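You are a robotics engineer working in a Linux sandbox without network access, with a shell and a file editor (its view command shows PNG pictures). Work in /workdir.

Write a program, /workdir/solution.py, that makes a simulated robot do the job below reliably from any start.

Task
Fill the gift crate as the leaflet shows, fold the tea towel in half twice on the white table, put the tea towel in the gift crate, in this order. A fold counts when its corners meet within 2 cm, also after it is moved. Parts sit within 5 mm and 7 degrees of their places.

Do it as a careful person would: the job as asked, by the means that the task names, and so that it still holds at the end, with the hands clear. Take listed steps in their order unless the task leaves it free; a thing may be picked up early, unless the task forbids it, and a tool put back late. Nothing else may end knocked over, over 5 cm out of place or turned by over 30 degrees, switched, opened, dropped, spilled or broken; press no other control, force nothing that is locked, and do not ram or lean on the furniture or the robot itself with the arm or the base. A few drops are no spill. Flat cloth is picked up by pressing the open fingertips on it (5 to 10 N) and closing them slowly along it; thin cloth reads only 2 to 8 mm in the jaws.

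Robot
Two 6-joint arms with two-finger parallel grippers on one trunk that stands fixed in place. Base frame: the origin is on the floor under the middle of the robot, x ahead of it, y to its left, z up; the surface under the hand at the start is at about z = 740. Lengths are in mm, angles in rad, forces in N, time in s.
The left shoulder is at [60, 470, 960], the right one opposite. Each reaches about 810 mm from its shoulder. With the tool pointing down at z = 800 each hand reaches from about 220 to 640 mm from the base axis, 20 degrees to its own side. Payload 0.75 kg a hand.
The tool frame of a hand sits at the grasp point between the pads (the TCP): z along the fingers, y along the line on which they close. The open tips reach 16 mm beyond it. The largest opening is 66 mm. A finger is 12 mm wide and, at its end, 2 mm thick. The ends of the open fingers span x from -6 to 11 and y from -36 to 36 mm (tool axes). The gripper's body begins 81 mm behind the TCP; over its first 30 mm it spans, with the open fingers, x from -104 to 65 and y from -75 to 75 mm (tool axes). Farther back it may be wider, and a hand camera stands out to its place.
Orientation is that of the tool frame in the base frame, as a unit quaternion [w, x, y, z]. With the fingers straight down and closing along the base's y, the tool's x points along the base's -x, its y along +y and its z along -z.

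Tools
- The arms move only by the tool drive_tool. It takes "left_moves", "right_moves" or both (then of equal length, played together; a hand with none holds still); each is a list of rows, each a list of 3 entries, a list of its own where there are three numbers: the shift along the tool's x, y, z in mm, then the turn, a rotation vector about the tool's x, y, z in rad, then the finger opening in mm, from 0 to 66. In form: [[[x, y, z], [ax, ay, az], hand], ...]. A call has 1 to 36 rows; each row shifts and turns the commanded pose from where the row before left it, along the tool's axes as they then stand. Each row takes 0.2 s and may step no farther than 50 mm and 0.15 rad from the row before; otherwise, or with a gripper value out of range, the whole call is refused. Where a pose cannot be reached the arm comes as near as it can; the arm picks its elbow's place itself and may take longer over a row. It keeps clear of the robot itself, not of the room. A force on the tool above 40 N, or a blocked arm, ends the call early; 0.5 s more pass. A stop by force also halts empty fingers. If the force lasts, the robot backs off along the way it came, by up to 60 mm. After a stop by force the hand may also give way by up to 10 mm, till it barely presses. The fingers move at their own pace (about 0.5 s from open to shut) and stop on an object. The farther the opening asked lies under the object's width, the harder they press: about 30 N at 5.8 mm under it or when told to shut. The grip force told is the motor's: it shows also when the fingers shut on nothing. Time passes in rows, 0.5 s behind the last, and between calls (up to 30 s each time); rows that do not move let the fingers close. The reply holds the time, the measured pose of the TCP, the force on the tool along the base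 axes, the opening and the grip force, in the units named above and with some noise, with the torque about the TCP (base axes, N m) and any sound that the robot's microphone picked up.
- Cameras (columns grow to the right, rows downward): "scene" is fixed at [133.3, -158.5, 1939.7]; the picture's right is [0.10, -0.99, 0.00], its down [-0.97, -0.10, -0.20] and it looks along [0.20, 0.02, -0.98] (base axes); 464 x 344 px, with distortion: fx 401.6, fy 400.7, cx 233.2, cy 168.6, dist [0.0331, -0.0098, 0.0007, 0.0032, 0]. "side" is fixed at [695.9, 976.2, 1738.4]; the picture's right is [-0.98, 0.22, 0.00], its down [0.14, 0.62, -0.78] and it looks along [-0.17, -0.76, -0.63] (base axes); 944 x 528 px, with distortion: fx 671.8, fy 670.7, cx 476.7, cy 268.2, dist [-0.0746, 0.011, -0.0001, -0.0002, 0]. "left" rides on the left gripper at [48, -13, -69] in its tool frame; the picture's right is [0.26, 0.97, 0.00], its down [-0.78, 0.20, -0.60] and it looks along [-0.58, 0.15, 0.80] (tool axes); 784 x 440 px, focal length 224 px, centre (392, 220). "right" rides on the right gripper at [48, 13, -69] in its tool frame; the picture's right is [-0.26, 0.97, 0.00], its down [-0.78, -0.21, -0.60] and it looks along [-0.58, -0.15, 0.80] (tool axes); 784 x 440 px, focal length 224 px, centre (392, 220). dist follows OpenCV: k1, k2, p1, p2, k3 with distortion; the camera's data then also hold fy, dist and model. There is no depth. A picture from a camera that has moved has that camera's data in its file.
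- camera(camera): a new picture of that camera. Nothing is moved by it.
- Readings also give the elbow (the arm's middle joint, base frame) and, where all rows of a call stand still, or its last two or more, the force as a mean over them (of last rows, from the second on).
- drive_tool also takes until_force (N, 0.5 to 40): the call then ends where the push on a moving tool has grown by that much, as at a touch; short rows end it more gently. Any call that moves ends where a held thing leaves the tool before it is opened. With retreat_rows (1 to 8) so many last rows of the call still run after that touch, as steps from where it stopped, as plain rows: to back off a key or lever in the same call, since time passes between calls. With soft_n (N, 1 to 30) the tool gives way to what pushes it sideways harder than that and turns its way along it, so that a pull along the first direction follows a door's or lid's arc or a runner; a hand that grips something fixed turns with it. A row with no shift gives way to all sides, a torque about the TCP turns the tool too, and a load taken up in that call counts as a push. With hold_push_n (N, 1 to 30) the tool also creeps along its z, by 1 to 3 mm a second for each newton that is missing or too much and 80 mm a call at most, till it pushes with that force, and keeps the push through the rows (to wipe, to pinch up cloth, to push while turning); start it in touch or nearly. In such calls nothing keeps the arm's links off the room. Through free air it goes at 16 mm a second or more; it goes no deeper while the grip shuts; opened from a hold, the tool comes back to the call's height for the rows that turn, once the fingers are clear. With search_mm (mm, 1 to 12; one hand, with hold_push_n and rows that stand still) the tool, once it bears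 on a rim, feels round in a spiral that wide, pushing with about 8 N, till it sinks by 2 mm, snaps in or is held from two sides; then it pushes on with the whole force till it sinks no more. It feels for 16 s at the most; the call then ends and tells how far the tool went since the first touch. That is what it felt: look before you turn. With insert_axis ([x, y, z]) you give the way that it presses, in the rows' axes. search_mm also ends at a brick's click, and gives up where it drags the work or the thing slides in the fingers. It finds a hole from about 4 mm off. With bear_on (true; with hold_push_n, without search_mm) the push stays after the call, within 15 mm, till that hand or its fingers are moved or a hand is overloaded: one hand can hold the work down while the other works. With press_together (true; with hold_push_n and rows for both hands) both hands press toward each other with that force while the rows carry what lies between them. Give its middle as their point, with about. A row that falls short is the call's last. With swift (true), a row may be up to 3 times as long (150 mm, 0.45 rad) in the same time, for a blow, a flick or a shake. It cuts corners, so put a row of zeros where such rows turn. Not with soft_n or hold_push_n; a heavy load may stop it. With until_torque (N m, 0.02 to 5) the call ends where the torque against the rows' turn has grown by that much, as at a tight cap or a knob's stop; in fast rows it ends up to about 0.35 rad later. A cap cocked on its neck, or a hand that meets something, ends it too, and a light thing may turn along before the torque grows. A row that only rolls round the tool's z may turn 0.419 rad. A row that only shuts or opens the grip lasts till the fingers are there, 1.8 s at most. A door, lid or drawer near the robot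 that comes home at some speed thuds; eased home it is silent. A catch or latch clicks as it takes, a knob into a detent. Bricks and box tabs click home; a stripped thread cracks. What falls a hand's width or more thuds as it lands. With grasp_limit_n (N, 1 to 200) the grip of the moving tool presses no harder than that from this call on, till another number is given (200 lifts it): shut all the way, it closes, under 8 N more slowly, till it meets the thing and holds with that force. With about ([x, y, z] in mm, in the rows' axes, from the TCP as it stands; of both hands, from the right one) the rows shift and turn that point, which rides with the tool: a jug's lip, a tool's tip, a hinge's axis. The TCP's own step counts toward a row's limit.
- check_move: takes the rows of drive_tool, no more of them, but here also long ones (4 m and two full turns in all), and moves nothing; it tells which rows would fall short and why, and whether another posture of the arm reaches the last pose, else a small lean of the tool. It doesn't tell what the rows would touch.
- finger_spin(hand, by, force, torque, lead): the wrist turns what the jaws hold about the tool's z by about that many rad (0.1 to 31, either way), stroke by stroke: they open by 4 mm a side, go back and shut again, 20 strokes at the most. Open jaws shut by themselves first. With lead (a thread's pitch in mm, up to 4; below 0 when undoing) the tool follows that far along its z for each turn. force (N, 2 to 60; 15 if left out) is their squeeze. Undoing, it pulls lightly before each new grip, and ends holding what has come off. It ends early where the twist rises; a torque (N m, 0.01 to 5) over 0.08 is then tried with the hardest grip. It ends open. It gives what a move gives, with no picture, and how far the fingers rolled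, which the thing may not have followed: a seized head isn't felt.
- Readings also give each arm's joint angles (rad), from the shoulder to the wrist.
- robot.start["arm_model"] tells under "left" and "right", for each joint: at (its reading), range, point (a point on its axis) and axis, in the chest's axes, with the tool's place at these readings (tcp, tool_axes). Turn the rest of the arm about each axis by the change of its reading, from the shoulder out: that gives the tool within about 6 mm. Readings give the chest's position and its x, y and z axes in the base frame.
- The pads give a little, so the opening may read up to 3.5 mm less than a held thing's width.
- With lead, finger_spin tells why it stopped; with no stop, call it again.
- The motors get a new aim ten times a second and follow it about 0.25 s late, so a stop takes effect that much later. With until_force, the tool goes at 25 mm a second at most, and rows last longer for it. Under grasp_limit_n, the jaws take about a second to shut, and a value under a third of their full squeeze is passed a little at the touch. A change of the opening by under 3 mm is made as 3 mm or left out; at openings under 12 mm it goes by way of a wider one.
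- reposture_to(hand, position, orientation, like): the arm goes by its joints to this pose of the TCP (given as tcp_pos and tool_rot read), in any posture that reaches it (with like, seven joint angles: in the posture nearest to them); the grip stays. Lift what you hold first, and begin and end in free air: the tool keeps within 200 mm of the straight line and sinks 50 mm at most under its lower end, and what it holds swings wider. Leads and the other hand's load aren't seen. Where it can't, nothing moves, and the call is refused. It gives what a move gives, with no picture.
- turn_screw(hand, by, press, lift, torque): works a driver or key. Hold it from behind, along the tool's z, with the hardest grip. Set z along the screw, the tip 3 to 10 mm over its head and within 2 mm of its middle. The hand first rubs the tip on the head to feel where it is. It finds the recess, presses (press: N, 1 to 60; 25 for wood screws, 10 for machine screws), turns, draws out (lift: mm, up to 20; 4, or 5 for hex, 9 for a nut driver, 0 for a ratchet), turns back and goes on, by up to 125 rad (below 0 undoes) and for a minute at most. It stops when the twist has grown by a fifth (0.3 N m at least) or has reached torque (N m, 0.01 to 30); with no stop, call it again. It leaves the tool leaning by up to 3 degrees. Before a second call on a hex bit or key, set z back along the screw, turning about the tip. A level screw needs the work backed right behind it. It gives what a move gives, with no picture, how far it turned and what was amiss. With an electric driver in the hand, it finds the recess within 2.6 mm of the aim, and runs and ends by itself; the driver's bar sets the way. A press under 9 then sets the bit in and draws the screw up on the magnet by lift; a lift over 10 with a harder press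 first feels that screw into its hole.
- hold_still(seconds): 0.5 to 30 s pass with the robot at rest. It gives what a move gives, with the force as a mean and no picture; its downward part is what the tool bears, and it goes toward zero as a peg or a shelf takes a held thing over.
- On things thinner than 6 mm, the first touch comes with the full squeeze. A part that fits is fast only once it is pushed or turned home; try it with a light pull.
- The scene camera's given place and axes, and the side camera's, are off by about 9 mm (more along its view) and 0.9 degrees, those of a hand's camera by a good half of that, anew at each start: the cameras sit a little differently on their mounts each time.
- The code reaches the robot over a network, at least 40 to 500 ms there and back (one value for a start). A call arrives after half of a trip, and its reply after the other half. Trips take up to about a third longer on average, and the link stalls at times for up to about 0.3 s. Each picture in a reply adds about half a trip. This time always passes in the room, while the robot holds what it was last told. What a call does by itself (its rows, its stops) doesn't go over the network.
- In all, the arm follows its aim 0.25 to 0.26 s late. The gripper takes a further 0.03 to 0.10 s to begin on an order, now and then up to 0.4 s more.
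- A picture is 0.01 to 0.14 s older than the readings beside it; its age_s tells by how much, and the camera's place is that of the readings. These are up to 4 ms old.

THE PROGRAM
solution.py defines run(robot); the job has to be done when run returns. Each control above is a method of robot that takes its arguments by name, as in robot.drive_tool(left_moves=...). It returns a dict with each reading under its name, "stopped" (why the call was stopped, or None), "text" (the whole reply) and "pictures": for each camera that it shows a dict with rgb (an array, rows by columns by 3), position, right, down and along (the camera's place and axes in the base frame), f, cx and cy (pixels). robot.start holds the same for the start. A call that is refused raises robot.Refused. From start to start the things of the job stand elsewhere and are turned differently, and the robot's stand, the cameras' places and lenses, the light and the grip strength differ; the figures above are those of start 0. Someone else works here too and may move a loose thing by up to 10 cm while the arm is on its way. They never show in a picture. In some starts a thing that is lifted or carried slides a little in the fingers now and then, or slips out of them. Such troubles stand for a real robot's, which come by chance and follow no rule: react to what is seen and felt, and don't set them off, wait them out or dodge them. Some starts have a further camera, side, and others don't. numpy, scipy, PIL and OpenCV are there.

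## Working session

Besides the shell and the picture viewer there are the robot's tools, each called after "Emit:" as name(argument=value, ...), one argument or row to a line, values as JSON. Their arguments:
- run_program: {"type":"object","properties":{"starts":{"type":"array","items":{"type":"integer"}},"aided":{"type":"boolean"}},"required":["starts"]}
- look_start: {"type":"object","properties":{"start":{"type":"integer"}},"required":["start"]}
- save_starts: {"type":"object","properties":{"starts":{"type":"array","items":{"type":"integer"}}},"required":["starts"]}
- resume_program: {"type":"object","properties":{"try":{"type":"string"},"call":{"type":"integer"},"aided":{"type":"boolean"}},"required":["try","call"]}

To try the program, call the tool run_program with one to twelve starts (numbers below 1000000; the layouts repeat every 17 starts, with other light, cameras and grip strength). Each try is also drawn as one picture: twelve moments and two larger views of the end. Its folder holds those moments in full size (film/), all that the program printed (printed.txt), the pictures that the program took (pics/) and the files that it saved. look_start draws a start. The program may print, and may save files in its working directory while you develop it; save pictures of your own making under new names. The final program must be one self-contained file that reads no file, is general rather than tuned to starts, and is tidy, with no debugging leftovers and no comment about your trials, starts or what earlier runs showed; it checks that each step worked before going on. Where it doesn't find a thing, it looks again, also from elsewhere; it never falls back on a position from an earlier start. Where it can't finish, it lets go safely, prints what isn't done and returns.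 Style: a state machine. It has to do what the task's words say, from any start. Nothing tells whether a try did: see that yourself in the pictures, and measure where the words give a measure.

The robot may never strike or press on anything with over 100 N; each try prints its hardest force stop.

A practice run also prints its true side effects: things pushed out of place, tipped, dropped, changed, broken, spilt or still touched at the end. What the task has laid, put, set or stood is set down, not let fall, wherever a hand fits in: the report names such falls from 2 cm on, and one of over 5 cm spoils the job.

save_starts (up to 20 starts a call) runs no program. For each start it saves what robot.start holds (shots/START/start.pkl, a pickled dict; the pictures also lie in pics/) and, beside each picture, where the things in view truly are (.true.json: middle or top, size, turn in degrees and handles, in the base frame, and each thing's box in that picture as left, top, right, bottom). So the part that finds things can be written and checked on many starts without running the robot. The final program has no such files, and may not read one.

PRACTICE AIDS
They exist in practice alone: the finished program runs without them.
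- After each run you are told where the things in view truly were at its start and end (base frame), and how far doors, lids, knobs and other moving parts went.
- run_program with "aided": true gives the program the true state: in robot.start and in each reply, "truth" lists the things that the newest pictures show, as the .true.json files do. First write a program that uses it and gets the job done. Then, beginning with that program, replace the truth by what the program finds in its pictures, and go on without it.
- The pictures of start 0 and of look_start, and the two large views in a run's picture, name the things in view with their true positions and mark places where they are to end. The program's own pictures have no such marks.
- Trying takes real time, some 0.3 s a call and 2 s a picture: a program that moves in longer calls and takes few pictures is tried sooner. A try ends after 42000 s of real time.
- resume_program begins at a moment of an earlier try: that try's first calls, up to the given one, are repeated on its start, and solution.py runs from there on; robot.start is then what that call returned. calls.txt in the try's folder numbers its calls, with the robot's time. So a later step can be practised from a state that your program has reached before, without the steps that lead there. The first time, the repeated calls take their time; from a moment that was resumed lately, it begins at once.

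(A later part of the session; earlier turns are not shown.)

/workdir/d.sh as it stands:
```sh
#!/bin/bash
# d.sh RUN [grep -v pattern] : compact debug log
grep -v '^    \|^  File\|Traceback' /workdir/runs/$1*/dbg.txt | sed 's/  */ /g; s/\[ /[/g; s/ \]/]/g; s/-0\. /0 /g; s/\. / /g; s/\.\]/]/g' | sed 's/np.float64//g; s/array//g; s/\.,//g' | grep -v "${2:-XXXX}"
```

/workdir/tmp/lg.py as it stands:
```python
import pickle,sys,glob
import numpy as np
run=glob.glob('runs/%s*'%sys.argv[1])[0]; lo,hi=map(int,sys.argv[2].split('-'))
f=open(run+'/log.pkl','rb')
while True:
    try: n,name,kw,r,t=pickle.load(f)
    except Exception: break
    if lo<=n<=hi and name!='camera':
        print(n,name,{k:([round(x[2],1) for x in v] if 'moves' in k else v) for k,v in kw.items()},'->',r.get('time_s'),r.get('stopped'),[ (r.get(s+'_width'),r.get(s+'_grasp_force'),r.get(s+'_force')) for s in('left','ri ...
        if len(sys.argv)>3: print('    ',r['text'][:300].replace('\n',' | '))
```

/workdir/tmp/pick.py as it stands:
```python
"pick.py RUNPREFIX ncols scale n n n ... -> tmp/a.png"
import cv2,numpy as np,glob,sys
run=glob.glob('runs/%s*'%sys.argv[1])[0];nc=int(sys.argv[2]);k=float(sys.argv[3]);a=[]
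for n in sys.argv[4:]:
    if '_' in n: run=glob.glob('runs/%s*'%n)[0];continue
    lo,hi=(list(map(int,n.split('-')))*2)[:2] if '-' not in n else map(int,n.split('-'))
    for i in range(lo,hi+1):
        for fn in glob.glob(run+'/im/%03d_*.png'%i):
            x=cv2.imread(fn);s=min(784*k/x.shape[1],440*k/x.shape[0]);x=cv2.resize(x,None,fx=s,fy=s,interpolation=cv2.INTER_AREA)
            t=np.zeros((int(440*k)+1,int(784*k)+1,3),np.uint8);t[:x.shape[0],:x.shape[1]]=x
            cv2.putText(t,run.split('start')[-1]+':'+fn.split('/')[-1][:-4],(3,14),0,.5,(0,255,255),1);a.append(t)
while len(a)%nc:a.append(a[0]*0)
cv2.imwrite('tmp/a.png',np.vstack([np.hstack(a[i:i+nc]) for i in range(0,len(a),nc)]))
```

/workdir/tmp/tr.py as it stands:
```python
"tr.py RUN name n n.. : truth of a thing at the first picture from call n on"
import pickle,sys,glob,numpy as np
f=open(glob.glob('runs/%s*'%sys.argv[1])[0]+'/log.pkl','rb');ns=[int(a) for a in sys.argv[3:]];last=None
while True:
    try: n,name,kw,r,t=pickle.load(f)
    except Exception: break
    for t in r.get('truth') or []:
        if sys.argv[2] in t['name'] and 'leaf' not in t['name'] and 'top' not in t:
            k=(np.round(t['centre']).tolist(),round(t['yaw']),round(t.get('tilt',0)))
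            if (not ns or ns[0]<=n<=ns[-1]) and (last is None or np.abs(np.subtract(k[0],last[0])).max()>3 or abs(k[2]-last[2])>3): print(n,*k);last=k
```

```bash
cd /workdir; cat src/h_fill.py
```

```text
# --------------------------------------------------------------------------
# Filling the crate. Each step returns the state that follows it.
# --------------------------------------------------------------------------

State = enum.Enum("State", "SURVEY NEXT_PART FIND_PART PICK CARRY HAND_OVER SET_ASIDE PLACE CHECK_PART RESCUE_PART "
                           "MAKE_ROOM LIFT_TOWEL TAKE_DIAGONAL TAKE_EDGE SPREAD TAKE_END FIRST_FOLD TURN_TOWEL "
                           "SECOND_FOLD TAKE_FOLDED STOW RESCUE_TOWEL INSPECT RETURN_CRATE DONE")
HOPS = [(0, 0), (2.7, 0), (2.7, 180), (2.7, 65), (2.7, -115), (2.7, -65), (2.7, 115), (5, 0), (5, 180)]  # mm, degrees


class Packer:
    def __init__(self, bench):
        self.bench = bench
        self.left, self.right = bench.arms
        self.part = None

    def survey(self):
        """Find all the things, and calibrate the arms and the scene camera on them."""
        bench = self.bench
        for arm in bench.arms:
            bench.align(arm)
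        bench.park()
        above = bench.look()
        finders = {DIVIDER_IN_BLOCK: find_divider, FULL_HOLDER: find_holder, LEAFLET: find_leaflet}
        finders.update({jar: functools.partial(find_jar, jar) for jar in JARS.values()})
        for model, find in finders.items():
            fit = find(above, *WORK_AREA)
            bench.mark(model, *((above, fit) if fit else bench.search(find)))
        self.note_places(above)
        bench.locate_crate()
        bench.move(bench.aside(self.right))
        view, fit = bench.acquire(self.left, DIVIDER_IN_BLOCK, find_divider, 300)
        bench.sighted(view, bench.marks[DIVIDER_IN_BLOCK], fit)
        bench.recognise(view, FULL_HOLDER, 7, 0.03)
        bench.observe(bench.peek(self.left, fit.pose[:3, 3], 260, 0.9, 0.5), DIVIDER_IN_BLOCK)
        for yaw, lean in ((-1.6, 0.3), (-0.9, 0.0)):
            bench.go(self.left, pose((400, 80, 930), downward(yaw, lean)))
            bench.observe(bench.look(self.left), CRATE)
        self.note_places(above)
        return State.NEXT_PART

    def note_places(self, above):
        bench = self.bench
        above.T = above.placed(bench.scene.error)
        bench.edges = table_edges(above)
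        block, holder = bench.marks[DIVIDER_IN_BLOCK].pose, bench.marks[FULL_HOLDER].pose
        bench.fixtures.update({HOLDER: holder, LEAFLET: bench.marks[LEAFLET].pose, BLOCK: block})
        for part in bench.parts:
            if part.model is DIVIDER:
                part.pose = block @ IN_BLOCK
            else:
                part.pose = holder @ IN_HOLDER[part.name] if part.name in IN_HOLDER else bench.marks[part.model].pose
        heap = bench.towel_points(above, cell=7, z=TABLE + 20) - 20 * UP
        bench.heap = [(Solid(np.vstack([heap, (heap + heap.mean(0)) / 2 + 55 * UP])), pose())] if len(heap) else []
        dbg('places', *[err(p, p.pose)[:2] for p in bench.parts], vec(*bench.edges), bench.marks[LEAFLET].pose[:2, 3], heap.mean(0))  # DEV

    def next_part(self):
        self.part = next((part for part in self.bench.parts if not part.packed), None)
        if self.part is None:
            return State.MAKE_ROOM
        return State.FIND_PART if self.part.pose is None else State.PICK

    def find_part(self):
        """Look for a part that is not where it was: in its stand, which may have been moved, or anywhere else."""
        bench, part, tried, found = self.bench, self.part, [], []
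        bench.forget(part)
        for view, lead in ((view, lead) for view, area in bench.views(part.last) for lead in self.leads(part, view, *area)):
            if not any(lead.model is other.model and lead.model.alike(lead.pose, other.pose) for other in tried):
                tried.append(lead)
                found.append(self.confirm(part, view, lead))
                if found[-1][0] < 0.42:
                    break
        doubt, fit = cheapest(found)
        if doubt > 0.6:
            raise Trouble("it is nowhere to be seen")
        if fit.model is DIVIDER_IN_BLOCK:
            bench.fixtures[BLOCK] = standing(fit.pose)
            part.pose = bench.fixtures[BLOCK] @ IN_BLOCK
        elif HOLDER in fit.model.members:
            bench.fixtures[HOLDER] = standing(fit.pose)
            for utensil in bench.parts[bench.parts.index(part):]:
                if utensil is part or utensil.pose is not None and utensil.pose[2, 2] > 0.9:
                    utensil.pose = bench.fixtures[HOLDER] @ IN_HOLDER[utensil.name]
        else:
            part.pose = bench.resting(part.model, fit.pose)
        part.finds.append(part.pose)
        dbg('found', part.name, doubt, err(part, part.pose))  # DEV
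        return State.PICK

    def leads(self, part, view, low, high):
        """The fits within reach of what looks like the part in a view: upright, in a stand or not, and lying."""
        bench, jar = self.bench, part.model in JARS.values()
        view = bench.masked(view, models=[LEAFLET, *JARS.values()] + [CRATE] * (not jar))
        if jar:
            finders = [functools.partial(find_jar, part.model)]
        elif part.model is DIVIDER:
            finders = [find_divider, functools.partial(find_divider, model=DIVIDER)]
        else:
            finders = [functools.partial(find_holder, model=FULL_HOLDER if part.model is SPOON else DIPPER_IN_HOLDER)]
        for find in finders + [functools.partial(find_lying, part.model)]:
            fit = find(view, low, high)
            dbg('  lead', view.arm and view.arm.side, fit.merit, fit.pose[:3, 3].round(), fit.pose[:3, 2]) if fit else 0  # DEV
            if fit is not None and min(norm((fit.pose[:3, 3] - arm.shoulder)[:2]) for arm in bench.arms) < 760:
                yield fit

    def confirm(self, part, view, lead):
        """Follow up a lead with two close looks. Gives the doubt that is left, from 0 to 1, and the fit."""
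        bench, model = self.bench, lead.model
        middle = apply(lead.pose, model.middle)
        arm, rise = bench.nearest(middle), (view.eye - middle) / (view.eye - middle)[2]
        bench.move(bench.aside(bench.other(arm)))
        views = [bench.masked(bench.peek(arm, middle, 230, yaw)) for yaw in (-0.5, 0.5)]
        options = []
        for height in (0, 18, 36) if model is part.model else (0,):  # it may lie on something
            fit = Belief(shifted(lead.pose, height * rise), (7, 7, 4), (0.05, 0.05, 0.08), pose(middle + height * rise))
            for close in views + views[:1]:
                fit = model.refit(close, fit, bench.crate)
            T = fit.pose @ (pose() if model is part.model else IN_HOLDER.get(part.name, IN_BLOCK))
            merits = [part.model.refit(close, Belief(T, 1.5, 0.015), bench.crate).merit for close in views]
            failures = sum(part.model.alike(T, earlier) for earlier in part.finds)
            options.append((1 - np.mean(merits) + 0.08 * failures + height / 400, fit))
            dbg('  confirm', height, vec(*merits), failures, apply(T, part.model.middle), T[:3, 2], err(part, T))  # DEV
        return cheapest(options)

    def get_clear(self, part):
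        """Let go of all but a part that is still properly held, and rise."""
        bench = self.bench
        if part.arm is not None and not part.grip.fits(part.arm.width):
            part.last, part.arm = part.arm.pose @ part.in_hand, None
        elif part.pose is not None:
            part.last, part.pose = part.pose, None
        part.packed = False
        for arm in sorted(bench.arms, key=lambda arm: arm is part.arm):
            if arm is not part.arm:
                bench.squeeze(arm, max(arm.opening, arm.width + 10))
            bench.withdraw(arm, 45 * (UP if arm is part.arm else -arm.goal[:3, 2]))

    def rescue_part(self):
        """After a mishap: see where the crate stands, and go on with the part if it is still held."""
        bench, part = self.bench, self.part
        missed = part.arm is None and part.pose is not None and not part.packed
        self.get_clear(part)
        bench.follow_crate()
        if part.arm is None:
            at_home = norm(gap(part.last, bench.crate @ part.home)[:2]) < 10 and part.last[2, 2] > 0.9
            return State.CHECK_PART if at_home and not missed else State.FIND_PART
        bench.check_load(part)
        return State.CARRY

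    def ways(self, arm, part, T, placing=False):
        return accesses(arm, part, T, self.bench.obstacles(part), self.bench.heap, placing)

    def placings(self, part):
        return self.ways(self.right, part, self.bench.crate @ part.home, True)

    def best_pick(self, part, T, placings):
        """(cost, arm, grip, turned pose) for the best way to get a part from T into the crate without setting it down."""
        direct = cheapest((pick[0] + placing[0], self.right, *pick[1:]) for pick in self.ways(self.right, part, T)
                          for placing in placings if pick[1] is placing[1])
        if direct[1] is not None or part.model in JARS.values():
            return direct
        cost, pick = handover(part, self.left, self.ways(self.left, part, T), self.right, placings)[:2]
        return direct if pick is None else (cost, self.left, *pick[1:])

    def sight(self, arm, part, belief):
        """What is known of the part's pose after a look with the hand's camera."""
        fit = part.model.refit(self.bench.look(arm, alone=True), belief)
        dbg('  sight', part.name, fit.count, fit.merit, g6(fit.x), 'err', err(part, fit.pose))  # DEV
        if fit.merit < (0.4 if isinstance(belief, Belief) and part.arm is None else 0.2):
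            raise Trouble("it is not where it was")
        return fit

    def close_in(self, arm, part, grip, T, shift, turn):
        """Guide the hand onto a part that is expected at T, and shut it. Gives the part's pose in the hand."""
        bench = self.bench
        belief = Belief(T, shift, turn, pose(apply(T, part.model.middle)))
        grip.cost += 1  # unless it works, another grip comes first next time
        oblique = side_look(arm, T @ grip.tool, bench.surroundings(arm)) if grip.width < 30 else None
        if oblique is not None:
            bench.go(arm, oblique, OPEN)
            with contextlib.suppress(Trouble):
                belief = self.sight(arm, part, belief)
        bench.go(arm, backed(belief.pose @ grip.tool, 65), OPEN)
        belief = self.sight(arm, part, belief)
        bench.move(Path(arm).open(grip.wide).line(backed(belief.pose @ grip.tool, 28), 25))
        bench.settle(arm, tries=1)
        T = self.sight(arm, part, belief).pose
        bench.move(Path(arm).line(backed(T @ grip.tool, 24)).line(T @ grip.tool, 12))
        if grip.scrapes:
            bench.move(Path(arm).correct(height=False).by(np.clip(gap(arm.goal, arm.pose)[2], -2, 3) * UP + 0.5 * UP))
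        else:
            bench.settle(arm, within=2.0, tries=1)
        bench.squeeze(arm, 0)
        dbg('  closed', arm.width, g6(gap(T @ grip.tool, arm.pose)))  # DEV
        if not grip.fits(arm.width):
            raise Trouble("the fingers missed it")
        grip.cost -= 1
        held = inv(arm.pose) @ T
        return shifted(held, -EY * apply(held @ grip.tool, TIP)[1])

    def take(self, part, arm, grip, T):
        bench = self.bench
        dbg('pick', part.name, arm.side, gs(grip))  # DEV
        bench.make_way(bench.other(arm), T, 450)
        part.in_hand = self.close_in(arm, part, grip, T, vec(7, 7, 2), vec(0.015, 0.015, 0.02))
        part.arm, part.grip, part.pose = arm, grip, None
        bench.forget(part)
        bench.move(Path(arm).by(8 * UP).line(reachable(arm, arm.goal, 48 * UP), 14))
        bench.check_load(part)

    def pick(self):
        part = self.part
        choice = self.best_pick(part, part.pose, self.placings(part))
        if choice[1] is None:
            choice = cheapest((cost, arm, grip, T) for arm in self.bench.arms
                              for cost, grip, T in self.ways(arm, part, part.pose))
        if choice[1] is None:
            raise Trouble("no hand can take it")
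        self.take(part, *choice[1:])
        return State.CARRY

    def carry(self):
        """Choose how the part gets from the hand that holds it to its place."""
        part, placings = self.part, self.placings(self.part)
        if part.arm is self.right and any(placing[1] is part.grip for placing in placings):
            return State.PLACE
        if part.arm is self.left and part.model not in JARS.values():
            return State.HAND_OVER
        return State.SET_ASIDE

    def hand_over(self):
        bench, part, giver, taker = self.bench, self.part, self.left, self.right
        plan = handover(part, giver, [(0, part.grip)], taker, self.placings(part))
        if plan[1] is None:
            return State.SET_ASIDE
        _, _, (_, grip, _), T, turn = plan
        dbg('hand over', gs(grip), plan[0], T[:3, 3], heading(T[:3, 0]), heading(turn[:3, 0]))  # DEV
        bench.make_way(taker, T, 250)
        bench.go(giver, T @ inv(part.in_hand))
        bench.check_load(part)
        held = self.close_in(taker, part, grip, giver.pose @ part.in_hand @ turn, 4.0, 0.025)
        bench.squeeze(giver, part.grip.wide)
        part.arm, part.grip, part.in_hand = taker, grip, held
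        bench.move(Path(giver).line(backed(giver.goal, 50), 25))
        return State.PLACE

    def free_places(self, part, wish):
        """Poses in which the held part can be set on the table: standing ones first, and those nearest to a wish."""
        bench = self.bench
        room = bench.free_space(bench.things(part) + bench.heap)
        spots, space = FLOOR[::8, ::8].reshape(-1, 3), room[::8, ::8].ravel()
        cost = np.linalg.norm(spots - wish, axis=1) + 300 * ramp(space, 75, 30) + 1e4 * (space < 26)
        attitudes = [ROUND[:1]] * (part.model in JARS.values()) + [[turn @ part.model.lying for turn in ROUND[::3]]]
        for attitude in attitudes:
            for spot, turn in itertools.product(spots[np.argsort(cost)[:70]], attitude):
                if at_floor(room, spot + apply(turn, part.model.points)).min() > 5:
                    T = access(part.arm, part, pose(spot) @ turn, part.grip, part.grip.wide, bench.obstacles())[1]
                    if T is not None:
                        yield T

    def put_down(self, part, T):
        bench, arm = self.bench, part.arm
        seat = T @ inv(part.in_hand)
        bench.go(arm, shifted(seat, 40 * UP))
        bench.move(Path(arm).line(shifted(seat, 8 * UP), 15))
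        bench.settle(arm, tries=1)
        bench.move(Path(arm).line(shifted(seat, -2.5 * UP), 3))
        self.let_go(part, T, part.grip.wide)

    def let_go(self, part, T, opening):
        bench, arm = self.bench, part.arm
        bench.squeeze(arm, opening)
        part.arm, part.pose = None, T
        away = [reachable(arm, backed(arm.goal, distance), rise * UP) for rise, distance in ((0, 25), (12, 50), (20, 70))]
        path = Path(arm).line(away[0], 12)
        for T, opening in zip(away[1:], (opening, OPEN)):
            if arm.strain(T) < math.inf:
                path.open(opening).line(T)
        bench.move(path)

    def set_aside(self):
        """Put the part where it can be taken with a better grip, or by the other hand."""
        bench, part, placings = self.bench, self.part, self.placings(self.part)
        for T in self.free_places(part, vec(420, -20, TABLE)):
            if self.best_pick(part, T, placings)[1] is not None:
                dbg('set aside', T[:3, 3])  # DEV
                self.put_down(part, T)
                return State.PICK
        raise Trouble("there is no room to set it down")

    def put_away(self, part):
        """Set a held part on the nearest free place."""
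        for T in itertools.islice(self.free_places(part, at_height(part.arm.pose[:3, 3], TABLE)), 1):
            self.put_down(part, T)

    def watch(self, part):
        """Measure the held part against the crate; a thin one from the side as well."""
        bench = self.bench
        bench.check_load(part, *map(bench.look_at_crate, bench.arms[part.model in JARS.values():]))

    def vantage(self, point, tool):
        """A pose from which the left hand's camera sees a point under the right hand at `tool`.

        That is best from the hand's side, and not along a wall of the crate.
        """
        obstacles = self.bench.obstacles() + [(hand(OPEN), shifted(tool, z * UP)) for z in (0, -50)]

        def cost(T):
            sight = at_height(point - (T @ self.left.seat)[:3, 3], 0)
            askew = abs(wrap(heading(sight) - heading(self.bench.crate[:3, 0]), math.pi / 2))
            return (20 * ramp(clearance(hand(OPEN), T, obstacles, 40), 40, 20) + self.left.strain(T) / 2 + norm(sight) / 100
                    + 3 * abs(unit(sight) @ toward(tool_yaw(tool))) + 2.5 * ramp(askew, 0.3, 0.08))
        return min((gaze(self.left, point, distance, yaw, 0.85) for distance in range(220, 460, 40)
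                    for yaw in (0, -0.4, 0.4, -0.8, 0.8)), key=cost)

    def thread(self, arm, part, T):
        """Start the divider into its slots, end by end. It leans, so that an edge leads, and is swept across each slot."""
        def held(along, across, depths, roll):
            span = 2 * DIVIDER.high[0]
            R = rot((0, np.subtract(*depths) / span, np.subtract(*across) / span)) @ rot(roll * EX)
            return T @ pose((along, np.mean(across), part.entry - np.mean(depths)), R) @ inv(part.in_hand)

        def awkwardness(side):
            tool = held(0, (0, 0), (0, 0), -side * 12 * DEG)
            return arm.strain(tool) + 5 * ramp(clearance(hand(6), tool, [(hand(OPEN), self.left.pose)]), 30, 10)
        side = min((1, -1), key=awkwardness)
        path = Path(arm)
        for rows, along, across, depths, roll in (
                (4, -2.5, (-3.5, -3.5), (-5, -20), 12), (4, -2.5, (-3.5, -3.5), (4.5, -14), 12),
                (9, -2.5, (3.5, -3.5), (8, -12), 12), (5, 4, (2, -3.5), (8, -8), 12),
                (5, 4, (2, -3.5), (8, 5), 12), (9, 4, (1, 4), (8, 9), 12), (4, 1.5, (0, 0), (10, 10), 0)):
            path.line(held(along, side * vec(*across), depths, -side * roll * DEG), rows=rows)
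        self.bench.move(path)
        self.watch(part)
        off = gap(np.eye(4), inv(T) @ arm.pose @ part.in_hand)
        dbg('  thread', g6(off), g6(gap(arm.goal, arm.pose)), arm.force, seat_err(part))  # DEV
        if abs(off[4]) > 2.2 * DEG:
            raise Trouble("one end has missed its slot")

    def sink(self, arm, part, T):
        """Lower the part to T. Where it meets an edge, lift it off and try next to that place."""
        for radius, angle in HOPS:
            seat = shifted(T, radius * toward(tool_yaw(arm.goal) + angle * DEG)) @ inv(part.in_hand)
            height, stalls = gap(seat, arm.pose)[2], 0
            if radius:
                self.bench.move(Path(arm).line(shifted(arm.goal, (arm.pose - arm.goal)[2, 3] * UP + 4 * UP), 4)
                                .line(shifted(seat, (height + 4) * UP), 3))
                self.bench.settle(arm, within=0.8, tries=1)
            while height > 1.0 and stalls < 2:
                press = 5 if height > part.entry - 7 else 14
                path = Path(arm).correct(0 if stalls else 0.8, height=False)
                self.bench.move(path.line(shifted(seat, max(height - press, -2.5) * UP), press / 3))
                before, height = height, gap(seat, arm.pose)[2]
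                dbg('  sink', radius, angle, g6(gap(seat, arm.pose)), arm.force)  # DEV
                stalls = stalls + 1 if height > before - 2 else 0
            if height < 8:
                return
        raise Trouble("it does not go in")

    def centre(self, arm, part, home):
        """Nudge a jar that stands in its bay to the middle of it."""
        bench = self.bench
        for _ in range(2):
            self.watch(part)
            off = at_height(gap(arm.pose @ part.in_hand, bench.crate @ home)[:3], 0)
            dbg('  centre', off, seat_err(part))  # DEV
            if norm(off) < 1.8:
                return
            bench.move(Path(arm).by(5 * UP, 3).by(off, 2).wait(1).by(-5 * UP, 2.5))

    def place(self):
        bench, part, arm = self.bench, self.part, self.right
        cost, turned = access(arm, part, bench.crate @ part.home, part.grip, part.grip.ajar, bench.obstacles())
        if turned is None:
            return State.SET_ASIDE
        home = inv(bench.crate) @ turned
        dbg('place', part.name, cost)  # DEV

        def above(height):
            return shifted(bench.crate @ home, (part.entry + height) * UP) @ inv(part.in_hand)
        bench.go(arm, above(25))
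        if part.model not in JARS.values():
            bench.go(self.left, self.vantage(turned[:3, 3] + 45 * UP, above(25)), OPEN)
        for height in (14, 12) if part.model is DIVIDER else (6, 3):
            self.watch(part)
            bench.move(Path(arm).line(above(height), 10))
            bench.settle(arm, within=0.8)
        if part.model is DIVIDER:
            self.thread(arm, part, bench.crate @ home)
        self.sink(arm, part, bench.crate @ home)
        if part.model in JARS.values():
            self.centre(arm, part, home)
        part.packed = True
        self.let_go(part, bench.crate @ home, part.grip.ajar)
        return State.CHECK_PART

    def seated(self, part, views, slack, least):
        """Whether the part sits in its place in these views, give or take `slack` mm."""
        bench = self.bench
        home = bench.crate @ part.home
        middle = pose(part.model.middle)
        fit, merits = Belief(home, (3, 3, 4), part.wobble, home @ middle), []
        for view in views:
            fit = part.model.refit(bench.masked(view, part), fit, bench.crate)
            merits += [fit.merit] * fit.count
            dbg('verify', part.name, view.arm.side, fit.count, fit.merit, g6(gap(np.eye(4), inv(home @ middle) @ fit.pose @ middle)), 'true', seat_err(part))  # DEV
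        off = gap(np.eye(4), inv(home @ middle) @ fit.pose @ middle)
        part.last = fit.pose
        return (len(merits) > 14 and np.mean(merits) > least and norm(off[:2]) < slack and abs(off[2]) < 5
                and norm(off[3:5]) < 6 * DEG)

    def check_part(self):
        """See that the part sits in its place; in doubt, look again from above."""
        bench, part, arm = self.bench, self.part, self.right
        jar = part.model in JARS.values()
        slack = min(3.8 + 0.6 * part.retries, 5) if jar else 6
        part.packed = True
        views = [bench.look_at_crate(arm) for arm in bench.arms[jar:]]
        if not jar:
            bench.move(bench.aside(self.left))
        if self.seated(part, views, slack, 0.6):
            return State.NEXT_PART
        views = []
        for yaw, lean in ((-0.7, 0.4), (0.7, 0.4), (0, 0.1)):
            bench.go(arm, gaze(arm, (bench.crate @ part.home)[:3, 3], 230 + part.model.high[2], yaw, lean), OPEN)
            views.append(bench.look_at_crate(arm))
            if len(views) > 1 and self.seated(part, views[-2:], slack, 0.48):
                return State.NEXT_PART
        part.packed, part.pose, part.retries = False, part.last, part.retries + 1
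        dbg('NOT SEATED')  # DEV
        if part.retries > 3:
            raise Trouble("it does not sit in its place")
        return State.PICK

    def wall_grip(self, way):
        """The best grip on a wall, in the crate's frame, to slide the crate by `way`."""
        bench, arm, options = self.bench, self.right, []
        for turn, yaw, lean in itertools.product(QUARTERS, (90, -90), (0, 15, 30)):
            point = apply(turn, (Crate.INNER + 4, 0, 30)) + 20 * abs(turn[0, 0]) * EY
            tool = turn @ Grip(apply(inv(turn), point), yaw, lean, 8).tool
            T, lead = bench.crate @ tool, (bench.crate @ turn)[:3, 0] @ unit(way)
            if clearance(hand(26), T, bench.obstacles()) > 3:
                options.append((arm.strain(T) + arm.strain(shifted(T, way)) - 9 * abs(lead) - lead, tool))
        return cheapest(options)[1]

    def slide_crate(self, place):
        """Take the crate by a wall and slide it to a place."""
        bench, arm = self.bench, self.right
        for _ in range(4):
            bench.follow_crate()
            way = place - bench.crate[:3, 3]
            dbg('slide', way, heading(bench.crate[:3, 0]) / DEG, LOG.truth.get('gift crate', {}).get('centre'))  # DEV
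            if norm(way) < 18:
                return
            tool = self.wall_grip(way)
            if tool is None:
                break
            bench.go(arm, backed(bench.crate @ tool, 70), OPEN)
            bench.look_at_crate(arm)
            bench.move(Path(arm).open(30).line(backed(bench.crate @ tool, 28), 25))
            bench.settle(arm, tries=1)
            bench.move(Path(arm).line(bench.crate @ tool, 12).open(0).wait(1))
            held = arm.pose
            try:
                if 3 < arm.width < 12:
                    bench.move(Path(arm).by(way + 4 * unit(way) + 5 * UP, 9).by(-5 * UP))
            finally:
                bench.marks[CRATE] = bench.survey.landmark(shifted(bench.crate, gap(held, arm.pose)[:3]))
                bench.move(Path(arm).open(30).wait(1).by(50 * UP, 15))
        raise Trouble("the crate does not slide")
```

```bash
cd /workdir; ./d.sh 050_start145 ' off \|route' | awk -F'[][ ]' '$2>=222 && $2<=262' | cut -c1-230; python tmp/lg.py 050_start145 228-256 | cut -c1-260
```

```text
[223 271s] sight dipper 51 0.65 [5.2 -8.3 0.6 0 -0.2 -0] err [7.9 -10.8 1.1 0 0.2 0]
[225 273s] sight dipper 60 0.47 [0.3 -2.3 0.4 -0.2 0 -0.6] err [8.2 -13.1 1.5 0 0.3 0]
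[228 275s] sight dipper 70 0.38 [0.9 -0.4 -0.9 0.4 1.2 0.1] err [9.2 -13.5 0.5 0 0.9 0]
[231 278s] closed 3.0 [3.2 0.5 1.1 0 -0.7 0.4]
[233 279s] load left dipper 3.0 28 0.91 [2.3 0.5 -3.9 -0.4 2.8 0.5] err [3 -9.4 -3.5 0 3 1] [-4.4 2.3 -3.5]
[233 279s] == CARRY
[233 279s] == HAND_OVER
[233 279s] hand over [3 0 83]/35/w19 4.5 [360 50 880] -2.36 3.14
[235 282s] load left dipper 2.8 26 0.88 [-1 -0.2 -2.8 0.2 -2 -0.9] err [-3.8 -6.9 -0.9 0 1.9 5] [-3.3 6.6 -0.9]
[237 285s] sight dipper 43 0.4 [0.5 -7.5 -3.3 0 0.5 -0.1] err [-2.3 -14.4 -4.2 0 2.3 5]
[239 287s] sight dipper 46 0.25 [0.3 -2 2.2 -0.3 -0.2 0.3] err [-1.9 -16.4 -3 0 2.3 5]
[242 289s] sight dipper 54 0.23 [-0.9 0.5 1.2 -0.1 -0.2 -0.3] err [-2.9 -16 -1.8 0 2.1 5]
[244 291s] closed 0.0 [-0.3 1.4 0.3 0.2 -0.5 0.4]
[244 291s] TROUBLE HAND_OVER the fingers missed it
[247 291s] == RESCUE_PART
[252 300s] follow [-1 0.5 1.5 0.4 0.6 -0.1]
[252 300s] TROUBLE RESCUE_PART it is not in the fingers
[255 300s] == RESCUE_PART
[261 306s] follow [-1 0.5 1.3 0.4 0.6 -0]
[261 306s] == FIND_PART
229 drive_tool {'left_moves': [37.0, 37.0, 37.0]} -> 276.1 None [(36.6, 0.1, [-3.9, 0.8, 1.5]), (66.0, 0.2, [0.7, 0.6, -1.9])]
230 drive_tool {'left_moves': [37.0]} -> 276.8 None [(36.6, 0.3, [-2.5, 0.0, -1.3]), (66.0, 0.1, [1.6, 0.7, -2.1])]
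231 drive_tool {'left_moves': [0.0]} -> 277.8 None [(3.0, 32.6, [1.9, 0.5, 0.2]), (66.0, 0.1, [0.0, 0.1, -1.0])]
232 drive_tool {'left_moves': [0.0, 0.0, 0.0, 0.0]} -> 279.2 None [(3.0, 33.2, [8.0, 0.2, -3.6]), (66.0, 0.1, [1.4, -0.2, -1.9])]
234 drive_tool {'left_moves': [0.0, 0.0, 0.0, 0.0, 0.0, 0.0, 0.0, 0.0, 0.0]} -> 282.4 None [(2.8, 32.9, [5.6, -4.1, -2.6]), (66.0, 0.0, [0.8, -0.2, -1.9])]
236 drive_tool {'right_moves': [66.0, 66.0, 66.0, 66.0, 66.0, 66.0, 66.0, 66.0, 66.0, 66.0, 66.0], 'swift': True} -> 285.3 None [(2.8, 33.2, [4.9, -3.6, -2.0]), (66.0, 0.0, [-3.4, -3.5, -1.7])]
238 drive_tool {'right_moves': [66.0, 66.0, 66.0, 66.0], 'swift': True} -> 286.9 None [(2.8, 33.0, [5.7, -3.4, -2.5]), (66.0, 0.1, [-1.2, -1.0, 0.9])]
240 drive_tool {'right_moves': [49.0, 49.0]} -> 288.0 None [(2.8, 32.5, [4.8, -3.1, -2.6]), (49.0, 0.0, [-1.5, -2.9, -0.6])]
241 drive_tool {'right_moves': [49.0]} -> 288.8 None [(2.8, 33.1, [4.4, -4.1, -1.9]), (49.0, 0.0, [2.9, 6.7, 1.9])]
243 drive_tool {'right_moves': [49.0, 49.0, 49.0]} -> 290.2 None [(2.8, 32.9, [3.3, -2.1, -1.8]), (49.0, 0.0, [-1.7, -5.8, 0.5])]
244 drive_tool {'right_moves': [0.0]} -> 291.2 None [(2.8, 33.1, [2.7, -1.3, -1.6]), (0.0, 23.6, [-1.7, -3.4, -0.6])]
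248 drive_tool {'right_moves': [10.0]} -> 292.5 None [(2.8, 33.1, [2.9, -1.3, -1.9]), (9.9, 0.0, [-2.3, -4.4, 0.2])]
249 drive_tool {'right_moves': [10.0, 10.0, 10.0, 10.0]} -> 293.9 None [(2.8, 32.8, [1.8, -1.3, -1.6]), (9.9, 0.1, [2.4, 5.4, -0.3])]
250 drive_tool {'left_moves': [0.0, 0.0, 0.0, 0.0]} -> 295.3 None [(2.8, 32.4, [0.1, -0.2, -3.1]), (9.9, 0.1, [3.8, 4.8, -0.9])]
251 drive_tool {'left_moves': [0.0, 0.0, 0.0, 0.0, 0.0, 0.0, 0.0, 0.0, 0.0, 0.0, 0.0, 0.0, 0.0, 0.0, 0.0, 0.0, 0.0], 'right_moves': [10.0, 10.0, 10.0, 10.0, 10.0, 10.0, 10.0, 10.0, 10.0, 10.0, 10.0, 10.0, 10.0, 10.0, 10.0, 10.0, 10.0], 'swift': True} -> 299.5 
256 drive_tool {'left_moves': [12.5]} -> 301.2 None [(12.7, 0.1, [3.2, 2.1, 0.0]), (9.9, 0.0, [3.0, -2.5, -0.4])]
```

```bash
cd /workdir; ./d.sh 050_start145 ' off \|route' | awk -F'[][ ]' '$2>=205 && $2<=224' | cut -c1-200; python tmp/pick.py 050_start145 3 0.7 221-246 >/dev/null; python tmp/tr.py 050_start145 dipper 215 262 | head -30;  python tmp/tr.py 050_start145 holder 190 235 | head
```

```text
[205 250s] crate left 70 0.65 [0.4 -0.3 0.2 -0.4 0 -0.1]
[206 250s] crate right 29 0.88 [0.2 0 -0.5 0 0 -0]
[206 250s] load left spoon 3.0 12 0.96 [-1.5 -0.4 1 0.1 -0.9 -0.1] err [-2.6 -1.9 3.6 -0.3 1.1 2] [0.8 -0.1 3.6]
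[206 250s] load right spoon 3.0 43 0.86 [2.6 0.9 3.2 0.5 -1 -0.6] err [-2.2 -2.3 -0.5 -0.2 2.3 2] [0.4 -0.5 -0.5]
[209 252s] crate left 70 0.64 [0.5 0 -0.3 -0.2 0 -0]
[210 252s] crate right 26 0.83 [0.2 -0.8 -0.5 0.2 0.1 -0.1]
[210 252s] load left spoon 3.0 8 0.93 [-0.9 -0.2 0.5 -0.1 0.8 0.1] err [-2.5 -2.8 -0.7 -0.3 0.7 4] [-0.1 0 -0.7]
[210 252s] load right spoon 3.0 41 0.88 [0 0.1 1 0 1.2 0] err [-2.5 -2.4 -1.5 -0.3 1.9 4] [0.3 -0.1 -1.5]
[212 254s] sink 0 0 [0.4 0.2 26.3 -0.2 0.1 0.1] [0.7 0 2.1]
[213 255s] sink 0 0 [0.1 0 21.4 0 0.1 0.1] [0.5 0.2 2]
[214 257s] sink 0 0 [0.1 0.3 16.2 0 0.1 0.2] [0 0.5 1.8]
[215 258s] sink 0 0 [0.3 -0.6 1.7 0 -0.1 0] [0.5 -0.2 1.7]
[216 259s] sink 0 0 [0.2 0.5 -1.2 -0.3 -0.1 0.2] [-0.5 -0.4 6.2]
[218 262s] == CHECK_PART
[219 262s] crate left 70 0.63 [0.5 0.1 -0.2 -0.1 0 0]
[220 262s] crate right 23 0.84 [0.7 -0.7 -0.6 0.2 0.2 -0.1]
[221 267s] verify spoon left 13 0.96 [0 -0.3 0.9 0.8 0.3 -0.3] true [-0.1 -0.6 0.1 0 1]
[221 267s] verify spoon right 28 0.78 [0.7 -0.2 -0.7 0.6 0.8 1.9] true [-0.1 -0.6 0.1 0 1]
[221 267s] == NEXT_PART
[221 267s] == PICK
[221 267s] pick dipper left [5 0 44]/65/w7
[223 271s] sight dipper 51 0.65 [5.2 -8.3 0.6 0 -0.2 -0] err [7.9 -10.8 1.1 0 0.2 0]
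215 [580.0, 332.0, 800.0] -90 0
231 [590.0, 332.0, 803.0] -87 1
232 [588.0, 332.0, 852.0] -88 1
234 [365.0, 59.0, 927.0] -135 5
250 [365.0, 60.0, 971.0] -134 6
251 [273.0, 689.0, 989.0] 18 66
256 [181.0, 661.0, 19.0] -139 91
257 [168.0, 656.0, 7.0] 8 85
190 [579.0, 360.0, 760.0] -90 0
231 [590.0, 361.0, 760.0] -90 0
```

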